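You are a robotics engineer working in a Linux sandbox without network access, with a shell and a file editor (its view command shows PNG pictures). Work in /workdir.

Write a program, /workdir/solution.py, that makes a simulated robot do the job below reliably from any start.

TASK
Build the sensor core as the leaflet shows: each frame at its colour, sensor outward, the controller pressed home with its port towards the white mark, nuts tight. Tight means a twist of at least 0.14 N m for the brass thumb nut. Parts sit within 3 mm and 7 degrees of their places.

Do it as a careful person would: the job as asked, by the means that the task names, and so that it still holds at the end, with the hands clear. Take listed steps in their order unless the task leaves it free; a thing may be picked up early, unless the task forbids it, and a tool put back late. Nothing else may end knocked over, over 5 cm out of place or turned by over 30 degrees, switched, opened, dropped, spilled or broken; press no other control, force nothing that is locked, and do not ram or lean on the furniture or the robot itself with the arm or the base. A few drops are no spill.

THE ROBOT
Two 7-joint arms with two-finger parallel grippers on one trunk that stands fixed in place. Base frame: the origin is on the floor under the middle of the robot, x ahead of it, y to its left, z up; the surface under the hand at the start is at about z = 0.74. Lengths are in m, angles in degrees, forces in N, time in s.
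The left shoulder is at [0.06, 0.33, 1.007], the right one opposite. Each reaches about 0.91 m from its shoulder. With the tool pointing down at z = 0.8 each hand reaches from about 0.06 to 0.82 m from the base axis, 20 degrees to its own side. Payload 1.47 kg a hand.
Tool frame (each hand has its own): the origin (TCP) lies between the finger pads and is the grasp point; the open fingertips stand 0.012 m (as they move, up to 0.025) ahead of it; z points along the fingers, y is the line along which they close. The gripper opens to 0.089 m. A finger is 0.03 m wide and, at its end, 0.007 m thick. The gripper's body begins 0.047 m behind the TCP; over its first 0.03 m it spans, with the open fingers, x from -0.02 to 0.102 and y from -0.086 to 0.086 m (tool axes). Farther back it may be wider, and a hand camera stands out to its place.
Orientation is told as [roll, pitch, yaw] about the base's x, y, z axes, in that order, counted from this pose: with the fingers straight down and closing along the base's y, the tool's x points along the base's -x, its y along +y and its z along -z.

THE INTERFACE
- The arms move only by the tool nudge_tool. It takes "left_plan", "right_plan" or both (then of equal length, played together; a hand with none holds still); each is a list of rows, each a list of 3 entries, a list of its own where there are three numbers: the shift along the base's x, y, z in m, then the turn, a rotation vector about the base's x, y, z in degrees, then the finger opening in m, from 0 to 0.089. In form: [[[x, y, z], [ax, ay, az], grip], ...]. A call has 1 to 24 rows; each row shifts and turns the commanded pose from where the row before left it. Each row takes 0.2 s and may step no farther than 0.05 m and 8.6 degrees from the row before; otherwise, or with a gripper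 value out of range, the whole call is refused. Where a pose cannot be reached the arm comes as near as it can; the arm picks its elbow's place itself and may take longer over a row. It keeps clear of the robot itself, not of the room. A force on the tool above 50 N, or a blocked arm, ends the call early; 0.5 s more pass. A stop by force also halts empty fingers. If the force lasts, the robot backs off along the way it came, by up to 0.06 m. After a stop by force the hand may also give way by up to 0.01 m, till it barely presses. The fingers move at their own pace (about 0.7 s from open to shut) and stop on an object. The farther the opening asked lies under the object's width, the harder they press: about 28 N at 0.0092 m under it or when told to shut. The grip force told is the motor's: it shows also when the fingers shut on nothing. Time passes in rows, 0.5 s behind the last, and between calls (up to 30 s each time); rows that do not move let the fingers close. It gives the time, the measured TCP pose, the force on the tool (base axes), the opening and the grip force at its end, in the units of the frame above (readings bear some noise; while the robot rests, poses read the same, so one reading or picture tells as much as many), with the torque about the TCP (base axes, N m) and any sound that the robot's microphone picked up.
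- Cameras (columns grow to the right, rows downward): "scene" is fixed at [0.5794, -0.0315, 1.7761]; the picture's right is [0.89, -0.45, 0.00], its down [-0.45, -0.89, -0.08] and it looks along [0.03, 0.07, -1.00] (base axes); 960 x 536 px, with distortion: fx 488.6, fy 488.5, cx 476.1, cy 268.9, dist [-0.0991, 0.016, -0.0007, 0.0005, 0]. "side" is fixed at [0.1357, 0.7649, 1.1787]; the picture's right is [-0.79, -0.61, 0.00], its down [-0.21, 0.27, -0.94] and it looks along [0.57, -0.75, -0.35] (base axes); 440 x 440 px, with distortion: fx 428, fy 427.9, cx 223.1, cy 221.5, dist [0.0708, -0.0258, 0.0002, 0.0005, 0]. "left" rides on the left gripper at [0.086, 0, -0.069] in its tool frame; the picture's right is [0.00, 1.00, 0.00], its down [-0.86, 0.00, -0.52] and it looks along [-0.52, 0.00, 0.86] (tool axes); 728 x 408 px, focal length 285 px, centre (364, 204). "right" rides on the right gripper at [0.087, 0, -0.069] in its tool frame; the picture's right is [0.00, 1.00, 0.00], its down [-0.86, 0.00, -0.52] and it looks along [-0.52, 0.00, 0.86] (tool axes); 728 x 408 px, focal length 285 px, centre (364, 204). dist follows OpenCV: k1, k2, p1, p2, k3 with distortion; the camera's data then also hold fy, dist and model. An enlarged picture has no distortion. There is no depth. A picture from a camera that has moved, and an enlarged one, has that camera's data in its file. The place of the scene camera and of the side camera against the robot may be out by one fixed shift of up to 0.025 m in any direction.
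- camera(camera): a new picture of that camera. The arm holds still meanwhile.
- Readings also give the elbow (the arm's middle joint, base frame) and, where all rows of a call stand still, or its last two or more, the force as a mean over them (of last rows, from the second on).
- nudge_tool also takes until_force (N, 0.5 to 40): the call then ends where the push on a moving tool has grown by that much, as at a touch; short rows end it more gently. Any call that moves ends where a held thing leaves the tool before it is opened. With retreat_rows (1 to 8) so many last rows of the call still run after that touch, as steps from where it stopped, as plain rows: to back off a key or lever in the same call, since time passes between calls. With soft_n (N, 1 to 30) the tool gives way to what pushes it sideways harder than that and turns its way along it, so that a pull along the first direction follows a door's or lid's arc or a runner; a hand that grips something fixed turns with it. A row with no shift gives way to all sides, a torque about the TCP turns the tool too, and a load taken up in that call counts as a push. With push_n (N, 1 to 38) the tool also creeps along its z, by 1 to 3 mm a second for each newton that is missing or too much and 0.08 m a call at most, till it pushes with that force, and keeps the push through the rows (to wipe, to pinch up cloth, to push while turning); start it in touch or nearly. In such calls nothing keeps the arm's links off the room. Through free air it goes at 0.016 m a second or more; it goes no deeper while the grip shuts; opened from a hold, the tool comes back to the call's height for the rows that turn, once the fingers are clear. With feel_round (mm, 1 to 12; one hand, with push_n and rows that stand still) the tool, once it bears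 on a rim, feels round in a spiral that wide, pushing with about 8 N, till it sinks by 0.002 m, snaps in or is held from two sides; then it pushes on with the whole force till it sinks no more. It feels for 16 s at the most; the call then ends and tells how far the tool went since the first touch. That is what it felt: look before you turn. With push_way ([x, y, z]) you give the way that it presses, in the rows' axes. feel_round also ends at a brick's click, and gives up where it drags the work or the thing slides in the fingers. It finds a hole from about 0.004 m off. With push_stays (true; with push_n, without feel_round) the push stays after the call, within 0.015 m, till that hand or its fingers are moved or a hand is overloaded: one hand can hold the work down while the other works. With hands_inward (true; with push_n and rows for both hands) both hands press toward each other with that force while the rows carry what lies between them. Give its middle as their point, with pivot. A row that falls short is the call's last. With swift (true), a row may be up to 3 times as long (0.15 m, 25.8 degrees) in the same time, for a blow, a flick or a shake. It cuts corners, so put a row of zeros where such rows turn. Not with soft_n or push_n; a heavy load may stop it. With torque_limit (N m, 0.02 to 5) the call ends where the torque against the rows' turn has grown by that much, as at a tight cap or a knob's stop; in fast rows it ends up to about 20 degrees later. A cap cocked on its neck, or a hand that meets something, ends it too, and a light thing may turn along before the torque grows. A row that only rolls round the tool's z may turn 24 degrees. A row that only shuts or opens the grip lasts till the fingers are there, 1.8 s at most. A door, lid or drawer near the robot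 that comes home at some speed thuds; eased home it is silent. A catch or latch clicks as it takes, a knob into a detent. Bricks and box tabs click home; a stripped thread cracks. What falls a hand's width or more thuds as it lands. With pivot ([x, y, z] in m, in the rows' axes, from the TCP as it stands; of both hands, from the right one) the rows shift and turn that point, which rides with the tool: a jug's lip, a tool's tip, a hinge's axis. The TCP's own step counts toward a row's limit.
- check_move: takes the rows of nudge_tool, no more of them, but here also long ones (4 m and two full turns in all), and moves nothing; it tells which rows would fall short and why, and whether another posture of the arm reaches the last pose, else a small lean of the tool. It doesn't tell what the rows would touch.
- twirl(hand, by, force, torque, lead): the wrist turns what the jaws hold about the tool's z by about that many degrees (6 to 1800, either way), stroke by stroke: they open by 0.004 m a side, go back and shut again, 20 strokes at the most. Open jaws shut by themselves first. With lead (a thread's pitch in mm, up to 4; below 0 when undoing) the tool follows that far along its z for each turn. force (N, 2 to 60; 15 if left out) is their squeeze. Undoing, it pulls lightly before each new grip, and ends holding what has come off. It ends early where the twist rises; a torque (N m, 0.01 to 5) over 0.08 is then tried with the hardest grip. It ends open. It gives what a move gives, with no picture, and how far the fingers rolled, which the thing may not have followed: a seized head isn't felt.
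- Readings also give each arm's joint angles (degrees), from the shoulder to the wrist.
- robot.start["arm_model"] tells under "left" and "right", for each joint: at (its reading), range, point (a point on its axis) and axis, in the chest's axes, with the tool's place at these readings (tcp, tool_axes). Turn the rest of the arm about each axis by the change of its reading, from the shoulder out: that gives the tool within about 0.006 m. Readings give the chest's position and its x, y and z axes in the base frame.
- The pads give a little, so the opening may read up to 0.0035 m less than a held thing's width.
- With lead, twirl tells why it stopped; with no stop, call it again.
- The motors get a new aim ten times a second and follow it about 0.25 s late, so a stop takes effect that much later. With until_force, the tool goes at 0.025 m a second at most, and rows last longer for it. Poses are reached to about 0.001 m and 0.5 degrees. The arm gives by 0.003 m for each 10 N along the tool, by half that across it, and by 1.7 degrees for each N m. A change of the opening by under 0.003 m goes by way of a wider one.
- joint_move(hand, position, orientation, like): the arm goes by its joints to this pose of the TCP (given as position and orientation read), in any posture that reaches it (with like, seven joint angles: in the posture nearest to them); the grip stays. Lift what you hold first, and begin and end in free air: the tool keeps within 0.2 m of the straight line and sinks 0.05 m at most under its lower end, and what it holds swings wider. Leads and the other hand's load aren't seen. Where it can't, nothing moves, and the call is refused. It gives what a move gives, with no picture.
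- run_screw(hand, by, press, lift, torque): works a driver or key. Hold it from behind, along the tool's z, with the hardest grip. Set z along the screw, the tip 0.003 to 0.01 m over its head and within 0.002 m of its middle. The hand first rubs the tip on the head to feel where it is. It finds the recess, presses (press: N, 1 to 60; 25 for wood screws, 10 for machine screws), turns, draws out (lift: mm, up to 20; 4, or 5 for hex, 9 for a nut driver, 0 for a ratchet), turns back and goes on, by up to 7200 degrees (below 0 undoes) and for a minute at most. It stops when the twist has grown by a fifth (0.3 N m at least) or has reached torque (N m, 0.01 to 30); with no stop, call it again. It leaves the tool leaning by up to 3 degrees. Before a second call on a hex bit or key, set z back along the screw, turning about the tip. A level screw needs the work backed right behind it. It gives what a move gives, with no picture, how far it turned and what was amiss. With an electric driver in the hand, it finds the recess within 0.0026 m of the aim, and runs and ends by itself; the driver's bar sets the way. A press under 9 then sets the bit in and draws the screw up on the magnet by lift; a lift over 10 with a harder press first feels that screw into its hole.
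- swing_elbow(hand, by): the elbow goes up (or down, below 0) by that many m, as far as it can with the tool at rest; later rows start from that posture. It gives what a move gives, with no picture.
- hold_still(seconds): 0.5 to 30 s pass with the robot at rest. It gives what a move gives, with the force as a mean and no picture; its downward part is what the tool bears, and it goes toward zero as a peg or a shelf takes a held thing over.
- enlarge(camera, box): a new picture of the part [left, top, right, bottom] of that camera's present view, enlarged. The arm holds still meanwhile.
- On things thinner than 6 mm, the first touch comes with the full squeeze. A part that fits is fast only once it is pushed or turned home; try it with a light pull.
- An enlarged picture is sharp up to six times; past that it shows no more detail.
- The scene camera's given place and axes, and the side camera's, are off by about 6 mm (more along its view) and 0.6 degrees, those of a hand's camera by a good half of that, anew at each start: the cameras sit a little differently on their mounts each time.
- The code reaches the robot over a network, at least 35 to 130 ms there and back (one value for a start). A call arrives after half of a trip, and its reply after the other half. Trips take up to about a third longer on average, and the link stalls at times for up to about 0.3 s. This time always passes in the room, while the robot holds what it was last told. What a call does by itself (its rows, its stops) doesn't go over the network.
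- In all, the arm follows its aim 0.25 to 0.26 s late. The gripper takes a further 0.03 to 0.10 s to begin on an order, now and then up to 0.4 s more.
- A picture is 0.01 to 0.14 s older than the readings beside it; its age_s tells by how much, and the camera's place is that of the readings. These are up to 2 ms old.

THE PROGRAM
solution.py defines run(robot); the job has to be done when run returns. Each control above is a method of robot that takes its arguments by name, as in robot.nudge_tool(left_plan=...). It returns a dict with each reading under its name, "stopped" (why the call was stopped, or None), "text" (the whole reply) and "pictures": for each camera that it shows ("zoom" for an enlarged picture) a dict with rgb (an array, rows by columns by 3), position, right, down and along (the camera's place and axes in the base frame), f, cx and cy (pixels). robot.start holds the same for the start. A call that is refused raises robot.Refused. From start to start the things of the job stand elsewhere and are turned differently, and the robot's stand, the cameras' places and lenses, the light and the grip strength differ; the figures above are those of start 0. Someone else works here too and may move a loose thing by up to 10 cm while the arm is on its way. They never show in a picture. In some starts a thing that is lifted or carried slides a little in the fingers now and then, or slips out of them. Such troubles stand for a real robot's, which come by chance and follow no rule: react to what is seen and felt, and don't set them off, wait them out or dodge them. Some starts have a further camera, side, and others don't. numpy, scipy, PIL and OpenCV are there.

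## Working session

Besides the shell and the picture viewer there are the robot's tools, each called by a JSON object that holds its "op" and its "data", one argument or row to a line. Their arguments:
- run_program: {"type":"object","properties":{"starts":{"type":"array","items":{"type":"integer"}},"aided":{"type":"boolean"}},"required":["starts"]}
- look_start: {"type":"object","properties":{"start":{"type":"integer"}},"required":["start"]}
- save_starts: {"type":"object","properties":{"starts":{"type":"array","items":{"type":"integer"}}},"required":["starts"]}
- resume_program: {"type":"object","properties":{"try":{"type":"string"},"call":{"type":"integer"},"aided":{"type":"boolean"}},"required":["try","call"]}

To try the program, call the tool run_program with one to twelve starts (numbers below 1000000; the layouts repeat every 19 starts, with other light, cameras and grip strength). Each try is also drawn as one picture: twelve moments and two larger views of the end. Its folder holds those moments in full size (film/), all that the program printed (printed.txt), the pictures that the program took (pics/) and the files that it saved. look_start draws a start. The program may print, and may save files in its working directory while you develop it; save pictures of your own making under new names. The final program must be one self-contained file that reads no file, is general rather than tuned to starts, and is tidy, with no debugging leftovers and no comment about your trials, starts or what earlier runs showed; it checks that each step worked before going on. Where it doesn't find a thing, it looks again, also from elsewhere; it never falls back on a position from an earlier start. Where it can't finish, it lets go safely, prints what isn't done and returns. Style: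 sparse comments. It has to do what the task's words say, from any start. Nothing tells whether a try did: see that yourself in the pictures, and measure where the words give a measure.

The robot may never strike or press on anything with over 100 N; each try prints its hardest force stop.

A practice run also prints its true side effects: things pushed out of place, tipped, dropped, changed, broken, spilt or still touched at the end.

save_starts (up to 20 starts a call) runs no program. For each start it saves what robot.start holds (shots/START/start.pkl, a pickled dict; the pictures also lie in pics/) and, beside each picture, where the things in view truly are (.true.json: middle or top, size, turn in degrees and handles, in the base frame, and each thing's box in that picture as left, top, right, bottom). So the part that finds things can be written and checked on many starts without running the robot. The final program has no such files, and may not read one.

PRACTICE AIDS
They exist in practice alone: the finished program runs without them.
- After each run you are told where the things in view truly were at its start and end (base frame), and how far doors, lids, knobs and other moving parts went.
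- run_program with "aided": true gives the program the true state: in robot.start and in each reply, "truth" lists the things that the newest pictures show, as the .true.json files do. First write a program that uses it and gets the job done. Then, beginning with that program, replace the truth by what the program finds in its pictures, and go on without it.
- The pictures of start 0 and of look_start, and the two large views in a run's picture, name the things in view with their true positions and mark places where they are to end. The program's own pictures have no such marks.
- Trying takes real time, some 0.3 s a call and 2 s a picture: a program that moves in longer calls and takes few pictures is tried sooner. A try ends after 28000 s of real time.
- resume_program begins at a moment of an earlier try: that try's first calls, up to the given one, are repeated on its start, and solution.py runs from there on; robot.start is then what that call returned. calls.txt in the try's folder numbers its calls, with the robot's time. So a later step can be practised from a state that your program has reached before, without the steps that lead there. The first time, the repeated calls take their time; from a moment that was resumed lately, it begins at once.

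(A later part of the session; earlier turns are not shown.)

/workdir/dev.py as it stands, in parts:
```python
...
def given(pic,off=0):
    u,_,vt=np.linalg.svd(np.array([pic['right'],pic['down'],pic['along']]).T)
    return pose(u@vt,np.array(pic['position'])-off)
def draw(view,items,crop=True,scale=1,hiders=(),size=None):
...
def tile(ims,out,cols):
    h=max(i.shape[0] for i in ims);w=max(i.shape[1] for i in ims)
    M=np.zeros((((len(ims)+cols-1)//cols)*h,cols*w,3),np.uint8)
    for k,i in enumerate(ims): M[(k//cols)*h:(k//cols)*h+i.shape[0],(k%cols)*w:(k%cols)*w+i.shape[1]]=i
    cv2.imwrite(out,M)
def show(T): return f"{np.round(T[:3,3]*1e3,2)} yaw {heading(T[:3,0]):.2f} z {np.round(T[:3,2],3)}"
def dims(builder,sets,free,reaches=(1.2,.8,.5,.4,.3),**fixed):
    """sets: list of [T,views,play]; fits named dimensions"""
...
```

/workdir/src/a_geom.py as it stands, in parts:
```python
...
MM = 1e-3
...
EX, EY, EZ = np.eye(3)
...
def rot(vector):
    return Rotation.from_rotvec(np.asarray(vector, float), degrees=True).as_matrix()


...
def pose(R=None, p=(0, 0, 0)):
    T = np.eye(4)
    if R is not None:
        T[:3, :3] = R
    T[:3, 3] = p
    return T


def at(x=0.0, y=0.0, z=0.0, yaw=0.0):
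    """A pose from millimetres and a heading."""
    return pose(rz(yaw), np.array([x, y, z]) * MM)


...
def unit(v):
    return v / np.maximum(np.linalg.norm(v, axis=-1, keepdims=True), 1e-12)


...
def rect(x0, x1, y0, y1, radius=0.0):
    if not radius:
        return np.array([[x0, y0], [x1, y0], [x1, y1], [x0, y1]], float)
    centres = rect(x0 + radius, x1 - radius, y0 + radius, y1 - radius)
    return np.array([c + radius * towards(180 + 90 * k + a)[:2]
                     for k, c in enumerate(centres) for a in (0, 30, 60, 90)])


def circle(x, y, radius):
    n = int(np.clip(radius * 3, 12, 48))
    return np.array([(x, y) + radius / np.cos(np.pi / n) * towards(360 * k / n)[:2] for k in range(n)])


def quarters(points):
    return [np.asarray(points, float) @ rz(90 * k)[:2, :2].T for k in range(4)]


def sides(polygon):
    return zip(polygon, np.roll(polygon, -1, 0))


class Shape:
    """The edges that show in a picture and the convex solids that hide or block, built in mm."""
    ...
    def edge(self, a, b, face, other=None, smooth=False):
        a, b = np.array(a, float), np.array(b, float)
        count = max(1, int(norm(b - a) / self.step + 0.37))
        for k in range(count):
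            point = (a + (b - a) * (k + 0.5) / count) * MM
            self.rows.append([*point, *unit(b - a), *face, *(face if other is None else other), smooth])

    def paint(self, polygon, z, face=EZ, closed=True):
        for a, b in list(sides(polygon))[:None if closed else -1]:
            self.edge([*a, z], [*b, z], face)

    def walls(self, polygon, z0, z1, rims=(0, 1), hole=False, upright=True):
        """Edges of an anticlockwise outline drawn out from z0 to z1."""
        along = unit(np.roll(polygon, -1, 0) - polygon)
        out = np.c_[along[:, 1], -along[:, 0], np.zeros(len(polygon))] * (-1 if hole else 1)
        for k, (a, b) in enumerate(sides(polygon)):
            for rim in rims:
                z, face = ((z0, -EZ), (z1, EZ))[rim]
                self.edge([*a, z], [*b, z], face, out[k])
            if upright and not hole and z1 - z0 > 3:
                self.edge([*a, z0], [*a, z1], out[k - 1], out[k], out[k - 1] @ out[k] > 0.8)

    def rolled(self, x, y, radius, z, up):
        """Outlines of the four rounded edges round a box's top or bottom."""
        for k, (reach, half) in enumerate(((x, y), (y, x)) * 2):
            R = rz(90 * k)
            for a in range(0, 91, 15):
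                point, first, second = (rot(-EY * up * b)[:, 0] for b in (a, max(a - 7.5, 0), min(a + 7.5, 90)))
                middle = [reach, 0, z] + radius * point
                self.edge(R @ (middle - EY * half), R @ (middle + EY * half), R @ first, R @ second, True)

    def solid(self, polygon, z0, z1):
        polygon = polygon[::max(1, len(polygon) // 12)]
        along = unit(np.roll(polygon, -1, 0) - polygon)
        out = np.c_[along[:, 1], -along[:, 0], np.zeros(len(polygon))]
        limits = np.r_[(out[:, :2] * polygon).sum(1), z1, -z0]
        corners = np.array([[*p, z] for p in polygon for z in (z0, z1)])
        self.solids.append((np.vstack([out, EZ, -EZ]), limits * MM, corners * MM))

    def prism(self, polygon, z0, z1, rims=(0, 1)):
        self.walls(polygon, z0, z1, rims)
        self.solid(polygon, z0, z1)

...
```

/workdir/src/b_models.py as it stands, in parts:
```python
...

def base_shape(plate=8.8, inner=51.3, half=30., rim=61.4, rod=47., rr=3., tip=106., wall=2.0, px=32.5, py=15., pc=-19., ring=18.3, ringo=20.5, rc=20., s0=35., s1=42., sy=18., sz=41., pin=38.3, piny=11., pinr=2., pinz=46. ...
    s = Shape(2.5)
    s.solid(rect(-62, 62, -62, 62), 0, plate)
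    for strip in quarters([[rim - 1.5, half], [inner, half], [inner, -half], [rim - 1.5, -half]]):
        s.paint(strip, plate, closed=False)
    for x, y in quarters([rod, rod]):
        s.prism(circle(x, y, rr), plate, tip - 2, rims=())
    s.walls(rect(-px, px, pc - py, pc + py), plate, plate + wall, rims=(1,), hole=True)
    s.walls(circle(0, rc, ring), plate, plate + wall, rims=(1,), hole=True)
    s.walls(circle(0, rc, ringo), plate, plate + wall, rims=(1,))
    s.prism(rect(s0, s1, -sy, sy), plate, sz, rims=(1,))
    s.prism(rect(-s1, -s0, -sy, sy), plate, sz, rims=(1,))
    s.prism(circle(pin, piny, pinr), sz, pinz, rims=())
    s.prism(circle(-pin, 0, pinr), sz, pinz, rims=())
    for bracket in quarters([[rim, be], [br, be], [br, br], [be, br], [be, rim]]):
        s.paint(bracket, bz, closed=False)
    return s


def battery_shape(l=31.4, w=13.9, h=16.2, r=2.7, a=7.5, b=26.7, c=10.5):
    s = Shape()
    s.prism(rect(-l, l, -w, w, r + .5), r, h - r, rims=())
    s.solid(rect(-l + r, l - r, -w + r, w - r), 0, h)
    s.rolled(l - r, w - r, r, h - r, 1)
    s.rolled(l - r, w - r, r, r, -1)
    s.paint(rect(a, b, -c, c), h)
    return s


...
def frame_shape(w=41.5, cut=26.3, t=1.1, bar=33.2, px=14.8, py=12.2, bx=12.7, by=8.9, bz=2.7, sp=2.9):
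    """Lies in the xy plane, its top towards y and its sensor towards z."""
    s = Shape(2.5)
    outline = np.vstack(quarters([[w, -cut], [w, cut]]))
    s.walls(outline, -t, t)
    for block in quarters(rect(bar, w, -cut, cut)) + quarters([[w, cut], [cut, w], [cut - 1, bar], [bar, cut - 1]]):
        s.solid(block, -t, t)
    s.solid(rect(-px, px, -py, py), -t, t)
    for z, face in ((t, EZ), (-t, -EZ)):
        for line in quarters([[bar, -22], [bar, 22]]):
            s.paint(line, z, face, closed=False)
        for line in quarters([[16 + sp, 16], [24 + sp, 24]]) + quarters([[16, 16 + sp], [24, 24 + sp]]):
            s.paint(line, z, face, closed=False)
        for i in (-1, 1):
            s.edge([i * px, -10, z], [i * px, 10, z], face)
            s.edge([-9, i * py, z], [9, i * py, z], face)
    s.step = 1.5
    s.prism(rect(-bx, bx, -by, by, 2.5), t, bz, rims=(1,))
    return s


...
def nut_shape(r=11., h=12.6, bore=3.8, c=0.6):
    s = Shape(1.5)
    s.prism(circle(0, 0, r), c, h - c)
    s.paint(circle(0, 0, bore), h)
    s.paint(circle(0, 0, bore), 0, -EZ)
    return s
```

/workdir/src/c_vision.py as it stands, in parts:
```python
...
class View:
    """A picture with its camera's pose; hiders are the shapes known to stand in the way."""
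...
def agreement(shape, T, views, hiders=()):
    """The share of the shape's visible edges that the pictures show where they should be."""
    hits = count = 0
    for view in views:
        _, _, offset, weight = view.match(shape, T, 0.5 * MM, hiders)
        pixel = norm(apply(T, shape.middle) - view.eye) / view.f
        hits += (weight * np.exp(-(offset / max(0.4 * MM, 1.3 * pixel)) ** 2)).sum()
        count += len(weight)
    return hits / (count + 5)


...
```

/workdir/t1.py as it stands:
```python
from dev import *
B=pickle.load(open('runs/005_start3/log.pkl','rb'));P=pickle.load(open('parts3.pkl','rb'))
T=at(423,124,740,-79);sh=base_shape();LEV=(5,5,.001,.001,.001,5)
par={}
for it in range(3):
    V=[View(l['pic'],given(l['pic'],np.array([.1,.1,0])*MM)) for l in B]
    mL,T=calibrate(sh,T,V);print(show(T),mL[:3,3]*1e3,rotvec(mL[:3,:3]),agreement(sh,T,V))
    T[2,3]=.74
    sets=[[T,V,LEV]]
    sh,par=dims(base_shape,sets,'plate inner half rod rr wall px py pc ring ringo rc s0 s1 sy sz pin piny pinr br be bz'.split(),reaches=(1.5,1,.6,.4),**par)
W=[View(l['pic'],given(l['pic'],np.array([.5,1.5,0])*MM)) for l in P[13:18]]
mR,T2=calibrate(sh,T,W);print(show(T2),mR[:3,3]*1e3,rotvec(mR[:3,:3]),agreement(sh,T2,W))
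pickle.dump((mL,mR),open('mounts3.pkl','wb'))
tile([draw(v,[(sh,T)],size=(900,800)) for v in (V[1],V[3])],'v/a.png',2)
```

View /workdir/v/a.png

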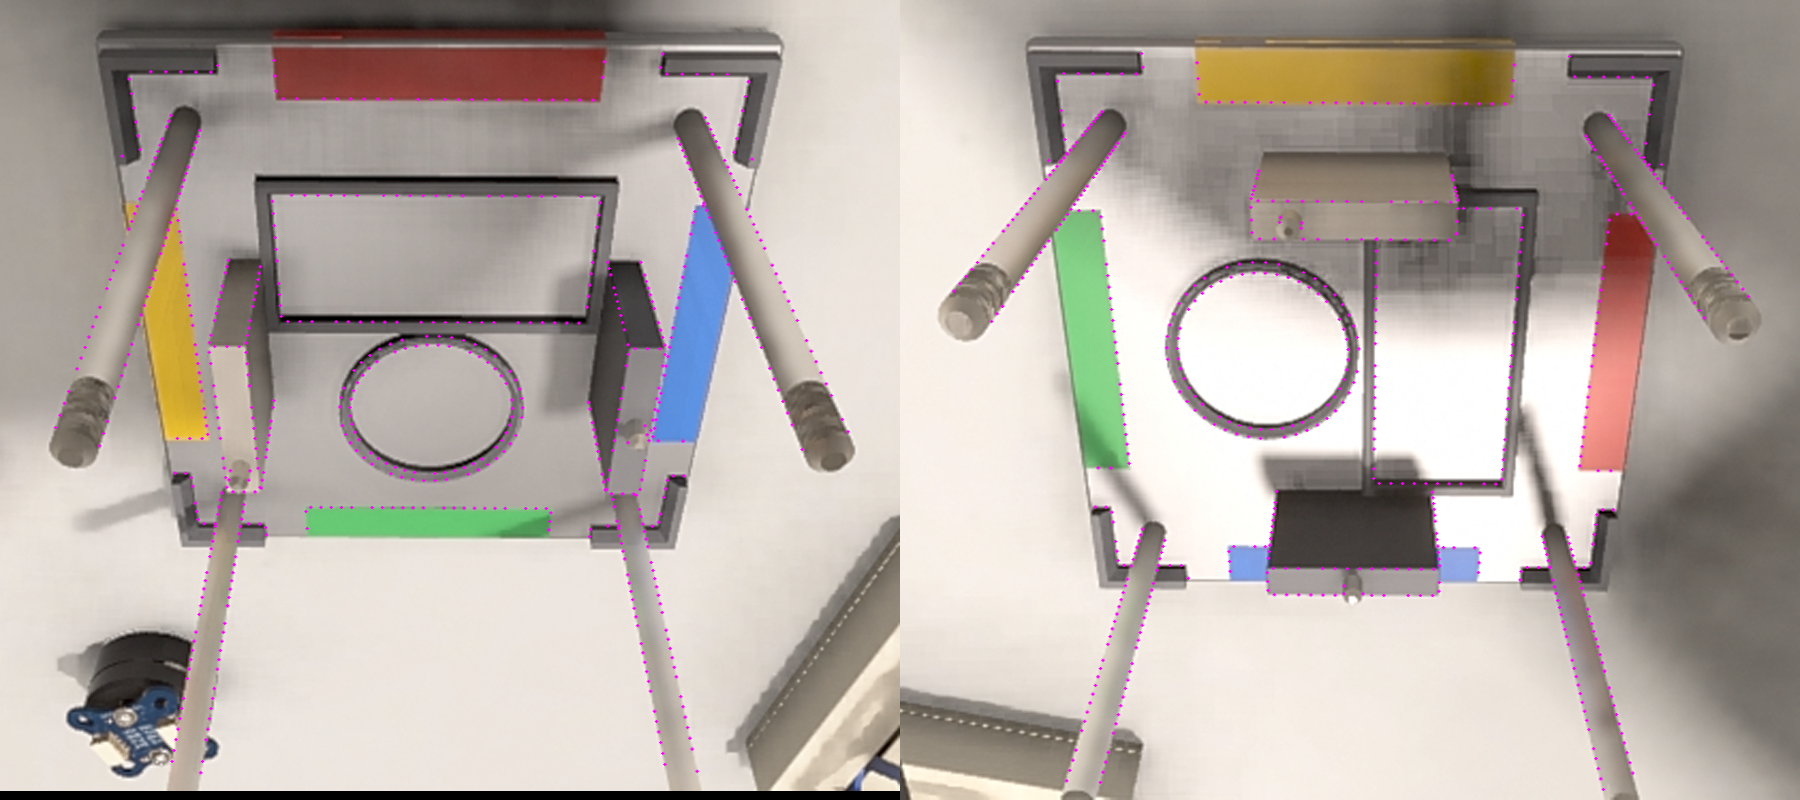

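```bash
cd /workdir; python3 - <<'E'
s=open('/workdir/src/a_geom.py').read()
a=s.index('    def walls(');b=s.index('    def rolled(')
s=s[:a]+'''    def walls(self, polygon, z0, z1, rims="oo", hole=False, closed=True):
        """Edges of an anticlockwise outline drawn out from z0 to z1.

        The lower and the upper rim each count always (a), only as the outline (o) or never (-).
        """
        along = unit(np.roll(polygon, -1, 0) - polygon)
        out = np.c_[along[:, 1], -along[:, 0], np.zeros(len(polygon))] * (-1 if hole else 1)
        for k, (a, b) in enumerate(list(sides(polygon))[:None if closed else -1]):
            for kind, z, face in zip(rims, (z0, z1), (-EZ, EZ)):
                if kind != "-":
                    self.edge([*a, z], [*b, z], face, out[k], kind == "o")
            if not hole and z1 - z0 > 4:
                self.edge([*a, z0], [*a, z1], out[k - 1], out[k], True)

'''+s[b:]
s=s.replace('def prism(self, polygon, z0, z1, rims=(0, 1))','def prism(self, polygon, z0, z1, rims="oo")')
open('/workdir/src/a_geom.py','w').write(s)
s=open('/workdir/src/b_models.py').read()
a=s.index('def base_shape');b=s.index('def battery_shape')
s=s[:a]+'''def base_shape(plate=8.5, inner=51.3, half=29.9, rim=61.4, rod=47., rr=2.7, rt=3., tip=106., wall=3.0, px=32.2, py=14.7, pxo=35., pyo=17., pc=-19., ring=18.3, ringo=20.4, rc=19.5, s0=35.1, s1=41.9, sy=17.9, sz=40.5, pin=38.5, piny=11., pinr=1.9, pinz=46., br=56.6, be=40.1, bz=12.5):
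    s = Shape(2.5)
    s.solid(rect(-62, 62, -62, 62), 0, plate - 0.2)
    for strip in quarters([[rim - 1.5, half], [inner, half], [inner, -half], [rim - 1.5, -half]]):
        s.paint(strip, plate, closed=False)
    for x, y in quarters([rod, rod]):
        s.prism(circle(x, y, rr), plate, 93, "--")
        s.prism(circle(x, y, rt), 94, tip - 2, "--")
    s.walls(rect(-px, px, pc - py, pc + py), plate, plate + wall, hole=True)
    s.walls(np.array([[-pxo, pc], [-pxo, pc - pyo], [pxo, pc - pyo], [pxo, pc]]), plate, plate + wall, closed=False)
    s.walls(circle(0, rc, ring), plate, plate + wall, hole=True)
    s.walls(circle(0, rc, ringo), plate, plate + wall)
    s.prism(rect(s0, s1, -sy, sy), plate, sz, "-a")
    s.prism(rect(-s1, -s0, -sy, sy), plate, sz, "-a")
    s.prism(circle(pin, piny, pinr), sz, pinz, "--")
    s.prism(circle(-pin, 0, pinr), sz, pinz, "--")
    for bracket in quarters([[be, rim - 1], [be, br], [br, br], [br, be], [rim - 1, be]]):
        s.walls(bracket, plate, min(bz, plate + 3.99), closed=False)
    return s


'''+s[b:]
s=s.replace("rims=(1,)",'"-a"').replace("rims=()",'"--"')
s=s.replace('s.prism(rect(-l, l, -w, w, 2), 0, 1.6, "-a")','s.prism(rect(-l, l, -w, w, 2), 0, 1.6, "-a")')
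s=s.replace("s.walls(outline, -t, t)",'s.walls(outline, -t, t, "aa")').replace("s.prism(circle(0, 0, r), c, h - c)",'s.prism(circle(0, 0, r), c, h - c)').replace('s.prism(circle(0, 0, hub), fz, hz, "-a")','s.prism(circle(0, 0, hub), fz, hz, "-o")')
open('/workdir/src/b_models.py','w').write(s)
E
cat > t2.py <<'E'
from dev import *
P=pickle.load(open('parts3.pkl','rb'));mL,mR=pickle.load(open('mounts3.pkl','rb'))
V=[View(l['pic'],given(l['pic'],np.array([.5,1.5,0])*MM)@mR if l['arm']=='right' else given(l['pic'],np.array([.1,.1,0])*MM)@mL) for l in P]
LEV=(5,5,.001,.001,.001,5);ims=[]
def do(b,T,vs,free,play=LEV,more=[]):
    sh=b();sc,T=fit(sh,T,vs,play);sets=[[T,vs,play]]+[[fit(sh,a,v,play)[1],v,play] for a,v in more]
    sh,par=dims(b,sets,free.split());T=sets[0][0];print('  ',show(T),round(sc,2),[round(agreement(sh,T,[v]),2) for v in vs])
    for v in vs[:2]: ims.append(draw(v,[(sh,T)],size=(480,400)))
do(battery_shape,at(480.7,-3.7,740,-116.7),V[11:13],'l w h a b c')
do(motor_shape,at(557,72,740,-57),V[0:4][::-1][1:]+V[3:4],'r h pcb ex ey er c0 c1 cy cz sy sr')
do(deck_shape,at(732,-130,750,-86),V[26:29],'l w hx hy hr m0 n0 n1 sl si so sz',(5,5,2,.001,.001,5))
do(controller_shape,at(659,-12,740,69)@at(.6,3.7),V[23:26][::-1],'l w h a b c sz hx hy hr u0 u1 uy uz')
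do(post_shape,at(581.2,-89.4,748,-93),V[18:21][::-1],'w slot root bore',(5,5,2,.001,.001,5))
UP=pose(rot([90,0,0]))
do(frame_shape,at(507,272,786,-2)@UP,V[7:10],'w cut t bar px py bx by bz sp',(5,5,2,3,1,1),[(at(512,404,786,-2)@UP,V[10:11])])
do(top_shape,at(640,347,740,-91),V[4:7][::-1],'t o bo bi hole hr fl fz hub hz sp')
do(nut_shape,at(421,-112,740),V[21:23],'r h bore')
tile(ims,'v/a.png',4)
E
python3 t1.py; python3 t2.py
```

```text
[422.64 123.97 739.94] yaw -78.73 z [0. 0. 1.] [-2.306  1.18   3.506] [-0.003  0.069 -0.435] 0.822172452138806
base_shape {'plate': 8.43, 'inner': 51.26, 'half': 29.87, 'rod': 47.05, 'rr': 2.81, 'wall': 3.31, 'px': 32.22, 'py': 14.71, 'pc': -19.07, 'ring': 18.24, 'ringo': 20.28, 'rc': 19.53, 's0': 35.13, 's1': 41.89, 'sy': 17.85, 'sz': 40.28, 'pin': 38.5, 'piny': 11.02, 'pinr': 1.89, 'br': 56.64, 'be': 40.16, 'bz': 12.5}
[422.65 123.97 740.04] yaw -78.74 z [0.001 0.    1.   ] [-2.26   1.076  3.473] [-0.032  0.057 -0.426] 0.8437875342926217
base_shape {'plate': 8.48, 'inner': 51.25, 'half': 29.87, 'rod': 47.06, 'rr': 2.81, 'wall': 3.32, 'px': 32.22, 'py': 14.7, 'pc': -19.06, 'ring': 18.23, 'ringo': 20.28, 'rc': 19.54, 's0': 35.13, 's1': 41.88, 'sy': 17.85, 'sz': 40.29, 'pin': 38.51, 'piny': 11.02, 'pinr': 1.89, 'br': 56.63, 'be': 40.16, 'bz': 12.5}
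[422.65 123.97 740.02] yaw -78.74 z [0.001 0.    1.   ] [-2.263  1.051  3.457] [-0.039  0.057 -0.423] 0.843450821140617
base_shape {'plate': 8.5, 'inner': 51.25, 'half': 29.86, 'rod': 47.06, 'rr': 2.81, 'wall': 3.32, 'px': 32.21, 'py': 14.7, 'pc': -19.05, 'ring': 18.23, 'ringo': 20.28, 'rc': 19.54, 's0': 35.13, 's1': 41.88, 'sy': 17.85, 'sz': 40.3, 'pin': 38.51, 'piny': 11.03, 'pinr': 1.89, 'br': 56.62, 'be': 40.16, 'bz': 12.5}
[422.79 123.98 739.97] yaw -79.05 z [0.001 0.001 1.   ] [-1.477  1.569 -1.736] [ 0.263 -0.185  0.412] 0.8381735336745265
battery_shape {'l': 31.11, 'w': 13.64, 'h': 16.39, 'a': 7.5, 'b': 26.6, 'c': 10.7}
   [481.21  -3.83 740.  ] yaw -116.83 z [0. 0. 1.] 0.71 [np.float64(0.9), np.float64(0.83)]
motor_shape {'r': 17.37, 'h': 18.17, 'pcb': 24.26, 'ex': 11.9, 'ey': 11.52, 'er': 4.68, 'c0': 7.31, 'c1': 13.04, 'cy': 5.04, 'cz': 27.86, 'sy': 9.6, 'sr': 3.2}
   [557.38  72.09 740.  ] yaw -57.17 z [ 0. -0.  1.] 0.74 [np.float64(0.76), np.float64(0.61), np.float64(0.9), np.float64(0.83)]
deck_shape {'l': 43.1, 'w': 22.03, 'hx': 38.66, 'hy': 11.01, 'hr': 2.35, 'm0': 28.35, 'n0': -20.44, 'n1': 5.55, 'sl': 20.01, 'si': 11.01, 'so': 14.54, 'sz': 10.09}
   [ 731.9  -130.02  749.88] yaw -85.90 z [ 0. -0.  1.] 0.85 [np.float64(0.88), np.float64(0.92), np.float64(0.84)]
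controller_shape {'l': 26.02, 'w': 14.68, 'h': 9.53, 'a': -18.47, 'b': -1.14, 'c': 7.85, 'sz': 3.15, 'hx': 23.21, 'hy': 11.88, 'hr': 1.44, 'u0': 20.41, 'u1': 26.37, 'uy': 3.89, 'uz': 2.6}
   [655.95 -10.13 740.  ] yaw 69.13 z [-0.  0.  1.] 0.67 [np.float64(0.76), np.float64(0.69), np.float64(0.89)]
post_shape {'w': 8.88, 'slot': 1.45, 'root': 4.97, 'bore': 3.32}
   [580.83 -88.99 748.21] yaw -92.76 z [0. 0. 1.] 0.77 [np.float64(0.75), np.float64(0.88), np.float64(0.76)]
frame_shape {'w': 41.48, 'cut': 26.51, 't': 0.96, 'bar': 33.2, 'px': 14.93, 'py': 11.87, 'bx': 12.63, 'by': 8.69, 'bz': 2.82, 'sp': 3.68}
   [506.54 273.63 786.32] yaw -2.28 z [-0.04  -0.999 -0.021] 0.65 [np.float64(0.7), np.float64(0.64), np.float64(0.71)]
top_shape {'t': 3.09, 'o': 56.86, 'bo': 51.4, 'bi': 42.75, 'hole': 47.04, 'hr': 3.56, 'fl': 21.76, 'fz': 5.78, 'hub': 11.0, 'hz': 29.1, 'sp': 3.76}
   [640.4  346.74 740.  ] yaw -90.43 z [-0. -0.  1.] 0.63 [np.float64(0.77), np.float64(0.76), np.float64(0.92)]
nut_shape {'r': 10.84, 'h': 13.54, 'bore': 3.79}
   [ 420.71 -112.12  740.  ] yaw 2.88 z [0. 0. 1.] 0.62 [np.float64(0.7), np.float64(0.67)]
```

View /workdir/v/a.png

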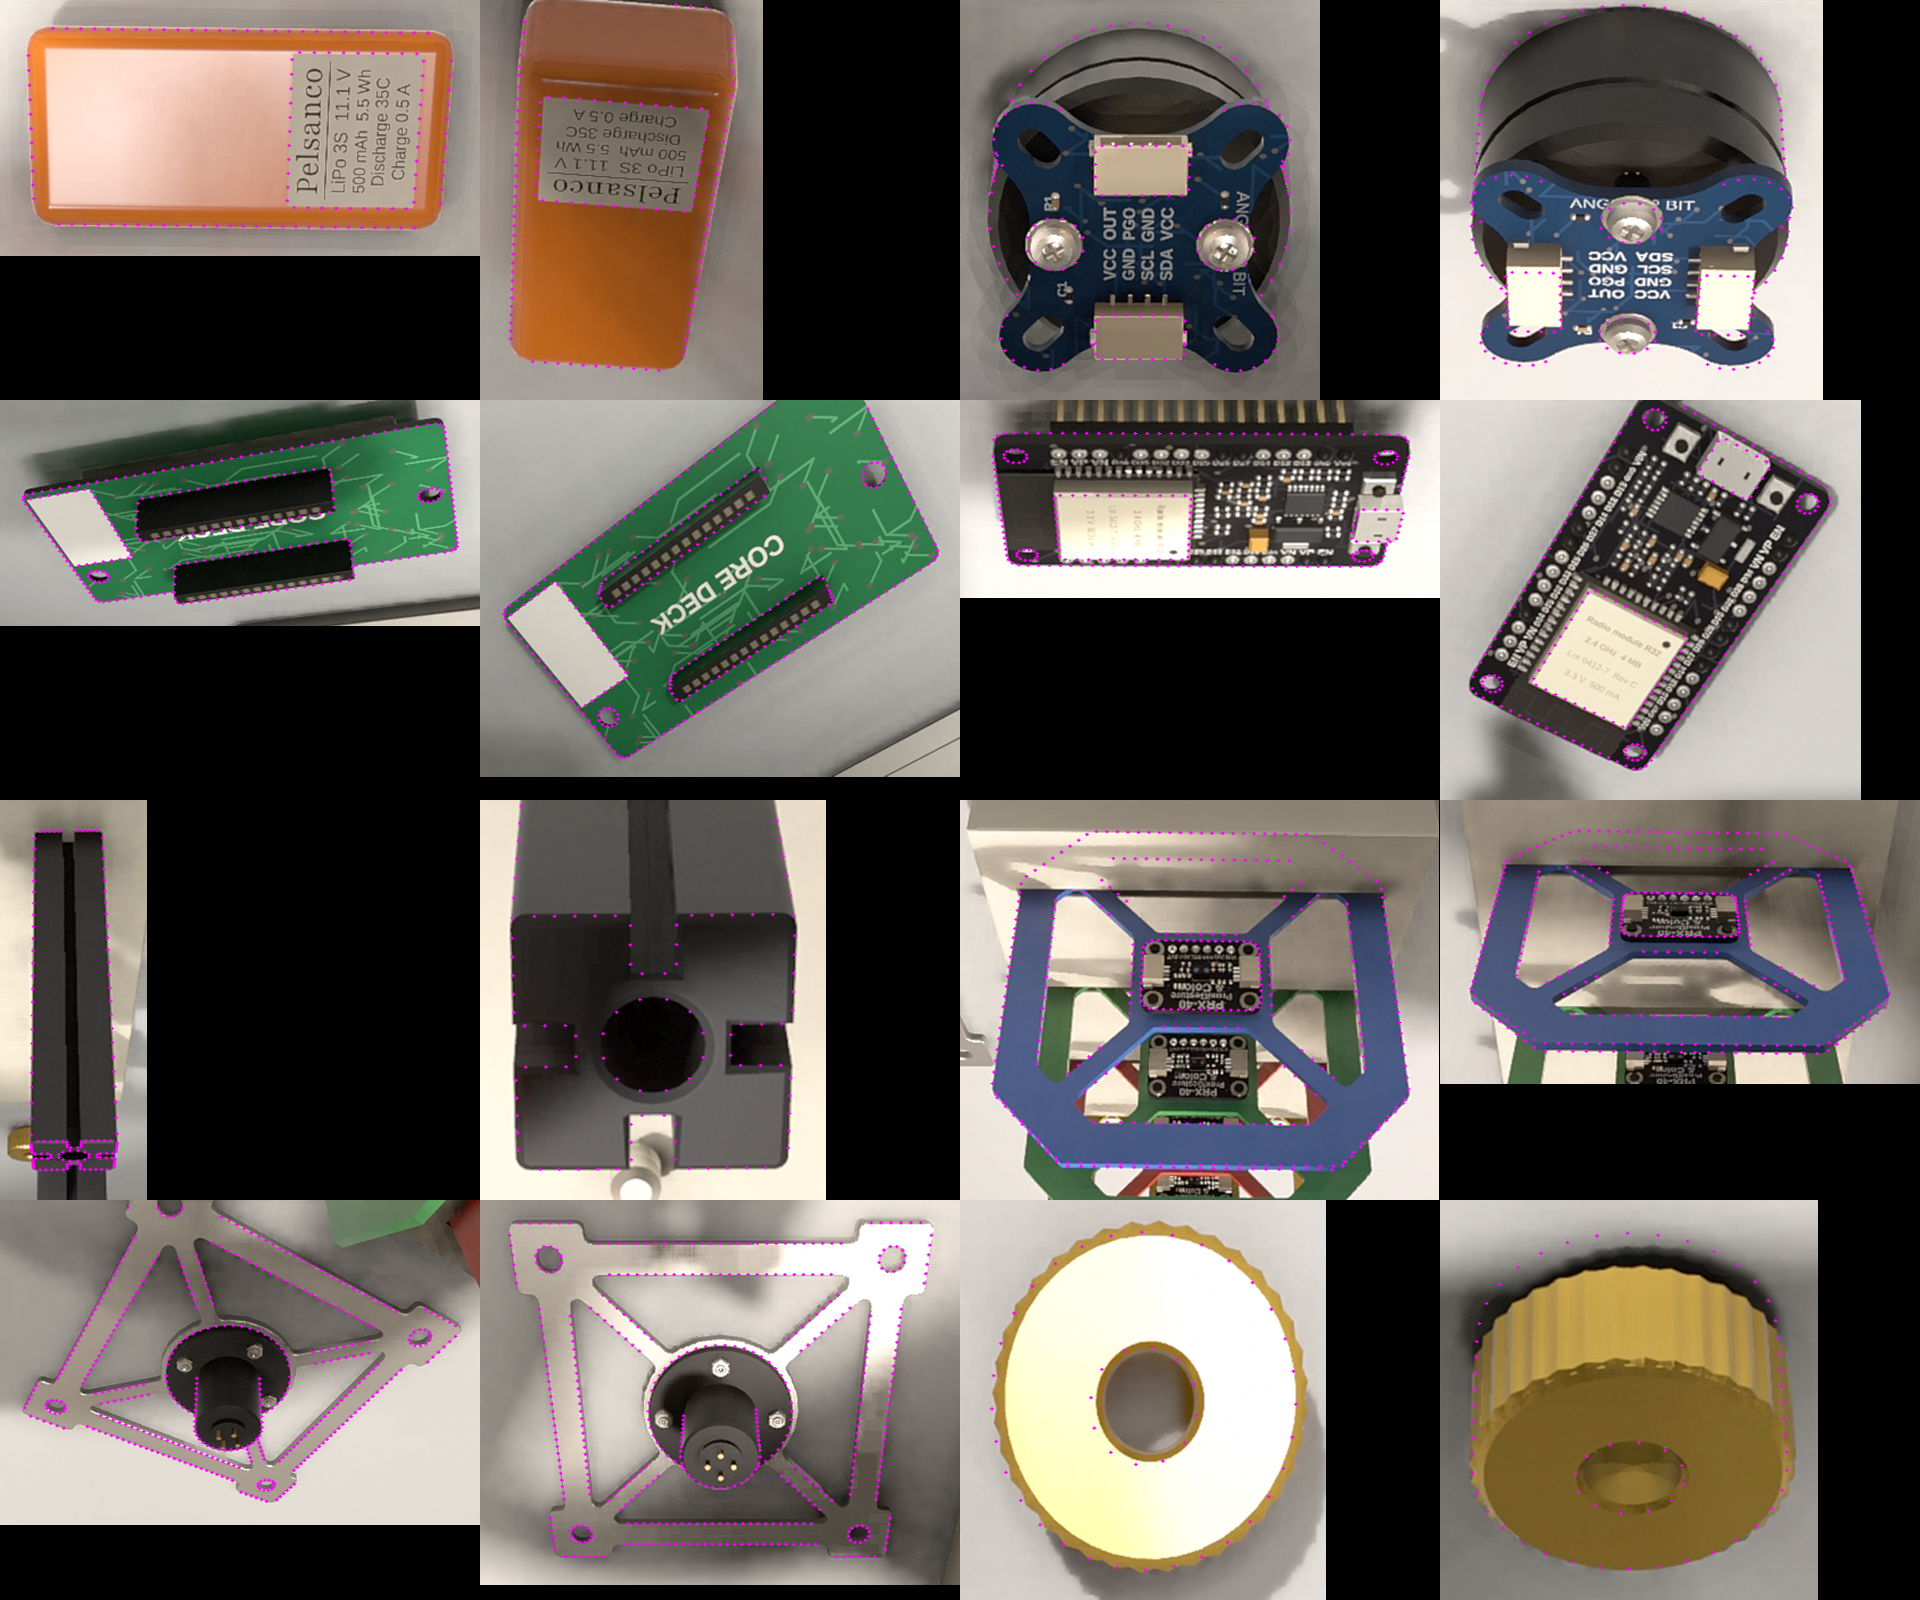

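```bash
cd /workdir; python3 - <<'E'
import re
s=open('src/b_models.py').read()
def setp(fn,**k):
    global s
    a=s.index('def '+fn);b=s.index('\n',a);h=s[a:b]
    for n,v in k.items(): h=re.sub(r'([( ])'+n+r'=-?[\d.]+',lambda m:f'{m.group(1)}{n}={v}',h)
    s=s[:a]+h+s[b:]
setp('base_shape',rr=2.8,wall=3.3,ring=18.25,ringo=20.3,sz=40.3)
setp('battery_shape',l=31.2,w=13.7,h=16.3,b=26.6,c=10.7)
setp('motor_shape',r=17.4,ex=11.9,ey=11.5,er=4.7,c0=7.3,c1=13.1,cy=5.05,cz=27.6,sy=9.6,sr=3.2)
setp('deck_shape',hx=38.6,hr=2.35,n0=-20.4,sl=20.,so=14.5)
setp('controller_shape',l=25.9,w=14.55,h=9.6,a=-18.5,b=-1.15,c=7.85,hx=23.2,hy=11.85,u0=20.4)
setp('post_shape',slot=1.5,root=4.9,bore=3.3)
setp('frame_shape',cut=26.5,t=1.0,px=14.9,py=11.9,by=8.7,sp=3.65)
setp('top_shape',t=3.0,o=56.9,bi=42.7,hr=3.55,fl=21.8,fz=5.8,hub=11.,hz=29.1,sp=3.7)
open('src/b_models.py','w').write(s)
E
cat > t3.py <<'E'
from dev import *
ims=[]
for i in range(19):
    p=pickle.load(open(f'shots/{i}/start.pkl','rb'))['pictures']['scene']
    xs=np.arange(1.15,0.1,-0.004);ys=np.arange(0.85,-0.95,-0.004)
    X=np.stack([*np.meshgrid(xs,ys,indexing='ij'),np.full((len(xs),len(ys)),.74)],-1)
    C=given(p);d=(X-C[:3,3])@C[:3,:3];x=d[...,:2]/d[...,2:];r2=(x**2).sum(-1,keepdims=True);x=x*(1+p['dist'][0]*r2+p['dist'][1]*r2**2)
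    u=(x*p['f']+[p['cx'],p['cy']]).astype(np.float32)
    im=cv2.remap(p['rgb'],u[...,0],u[...,1],1)[...,::-1].copy()
    for y in(-.6,-.4,0,.4,.6): c=int((.85-y)/.004);cv2.line(im,(c,0),(c,999),(255,0,255),1)
    for x in(.3,.85): c=int((1.15-x)/.004);cv2.line(im,(0,c),(999,c),(255,0,255),1)
    cv2.putText(im,str(i),(5,20),0,.7,(0,255,255),2);ims.append(im)
tile(ims,'v/a.png',4)
E
python3 t3.py
```

```text
(no output)
```

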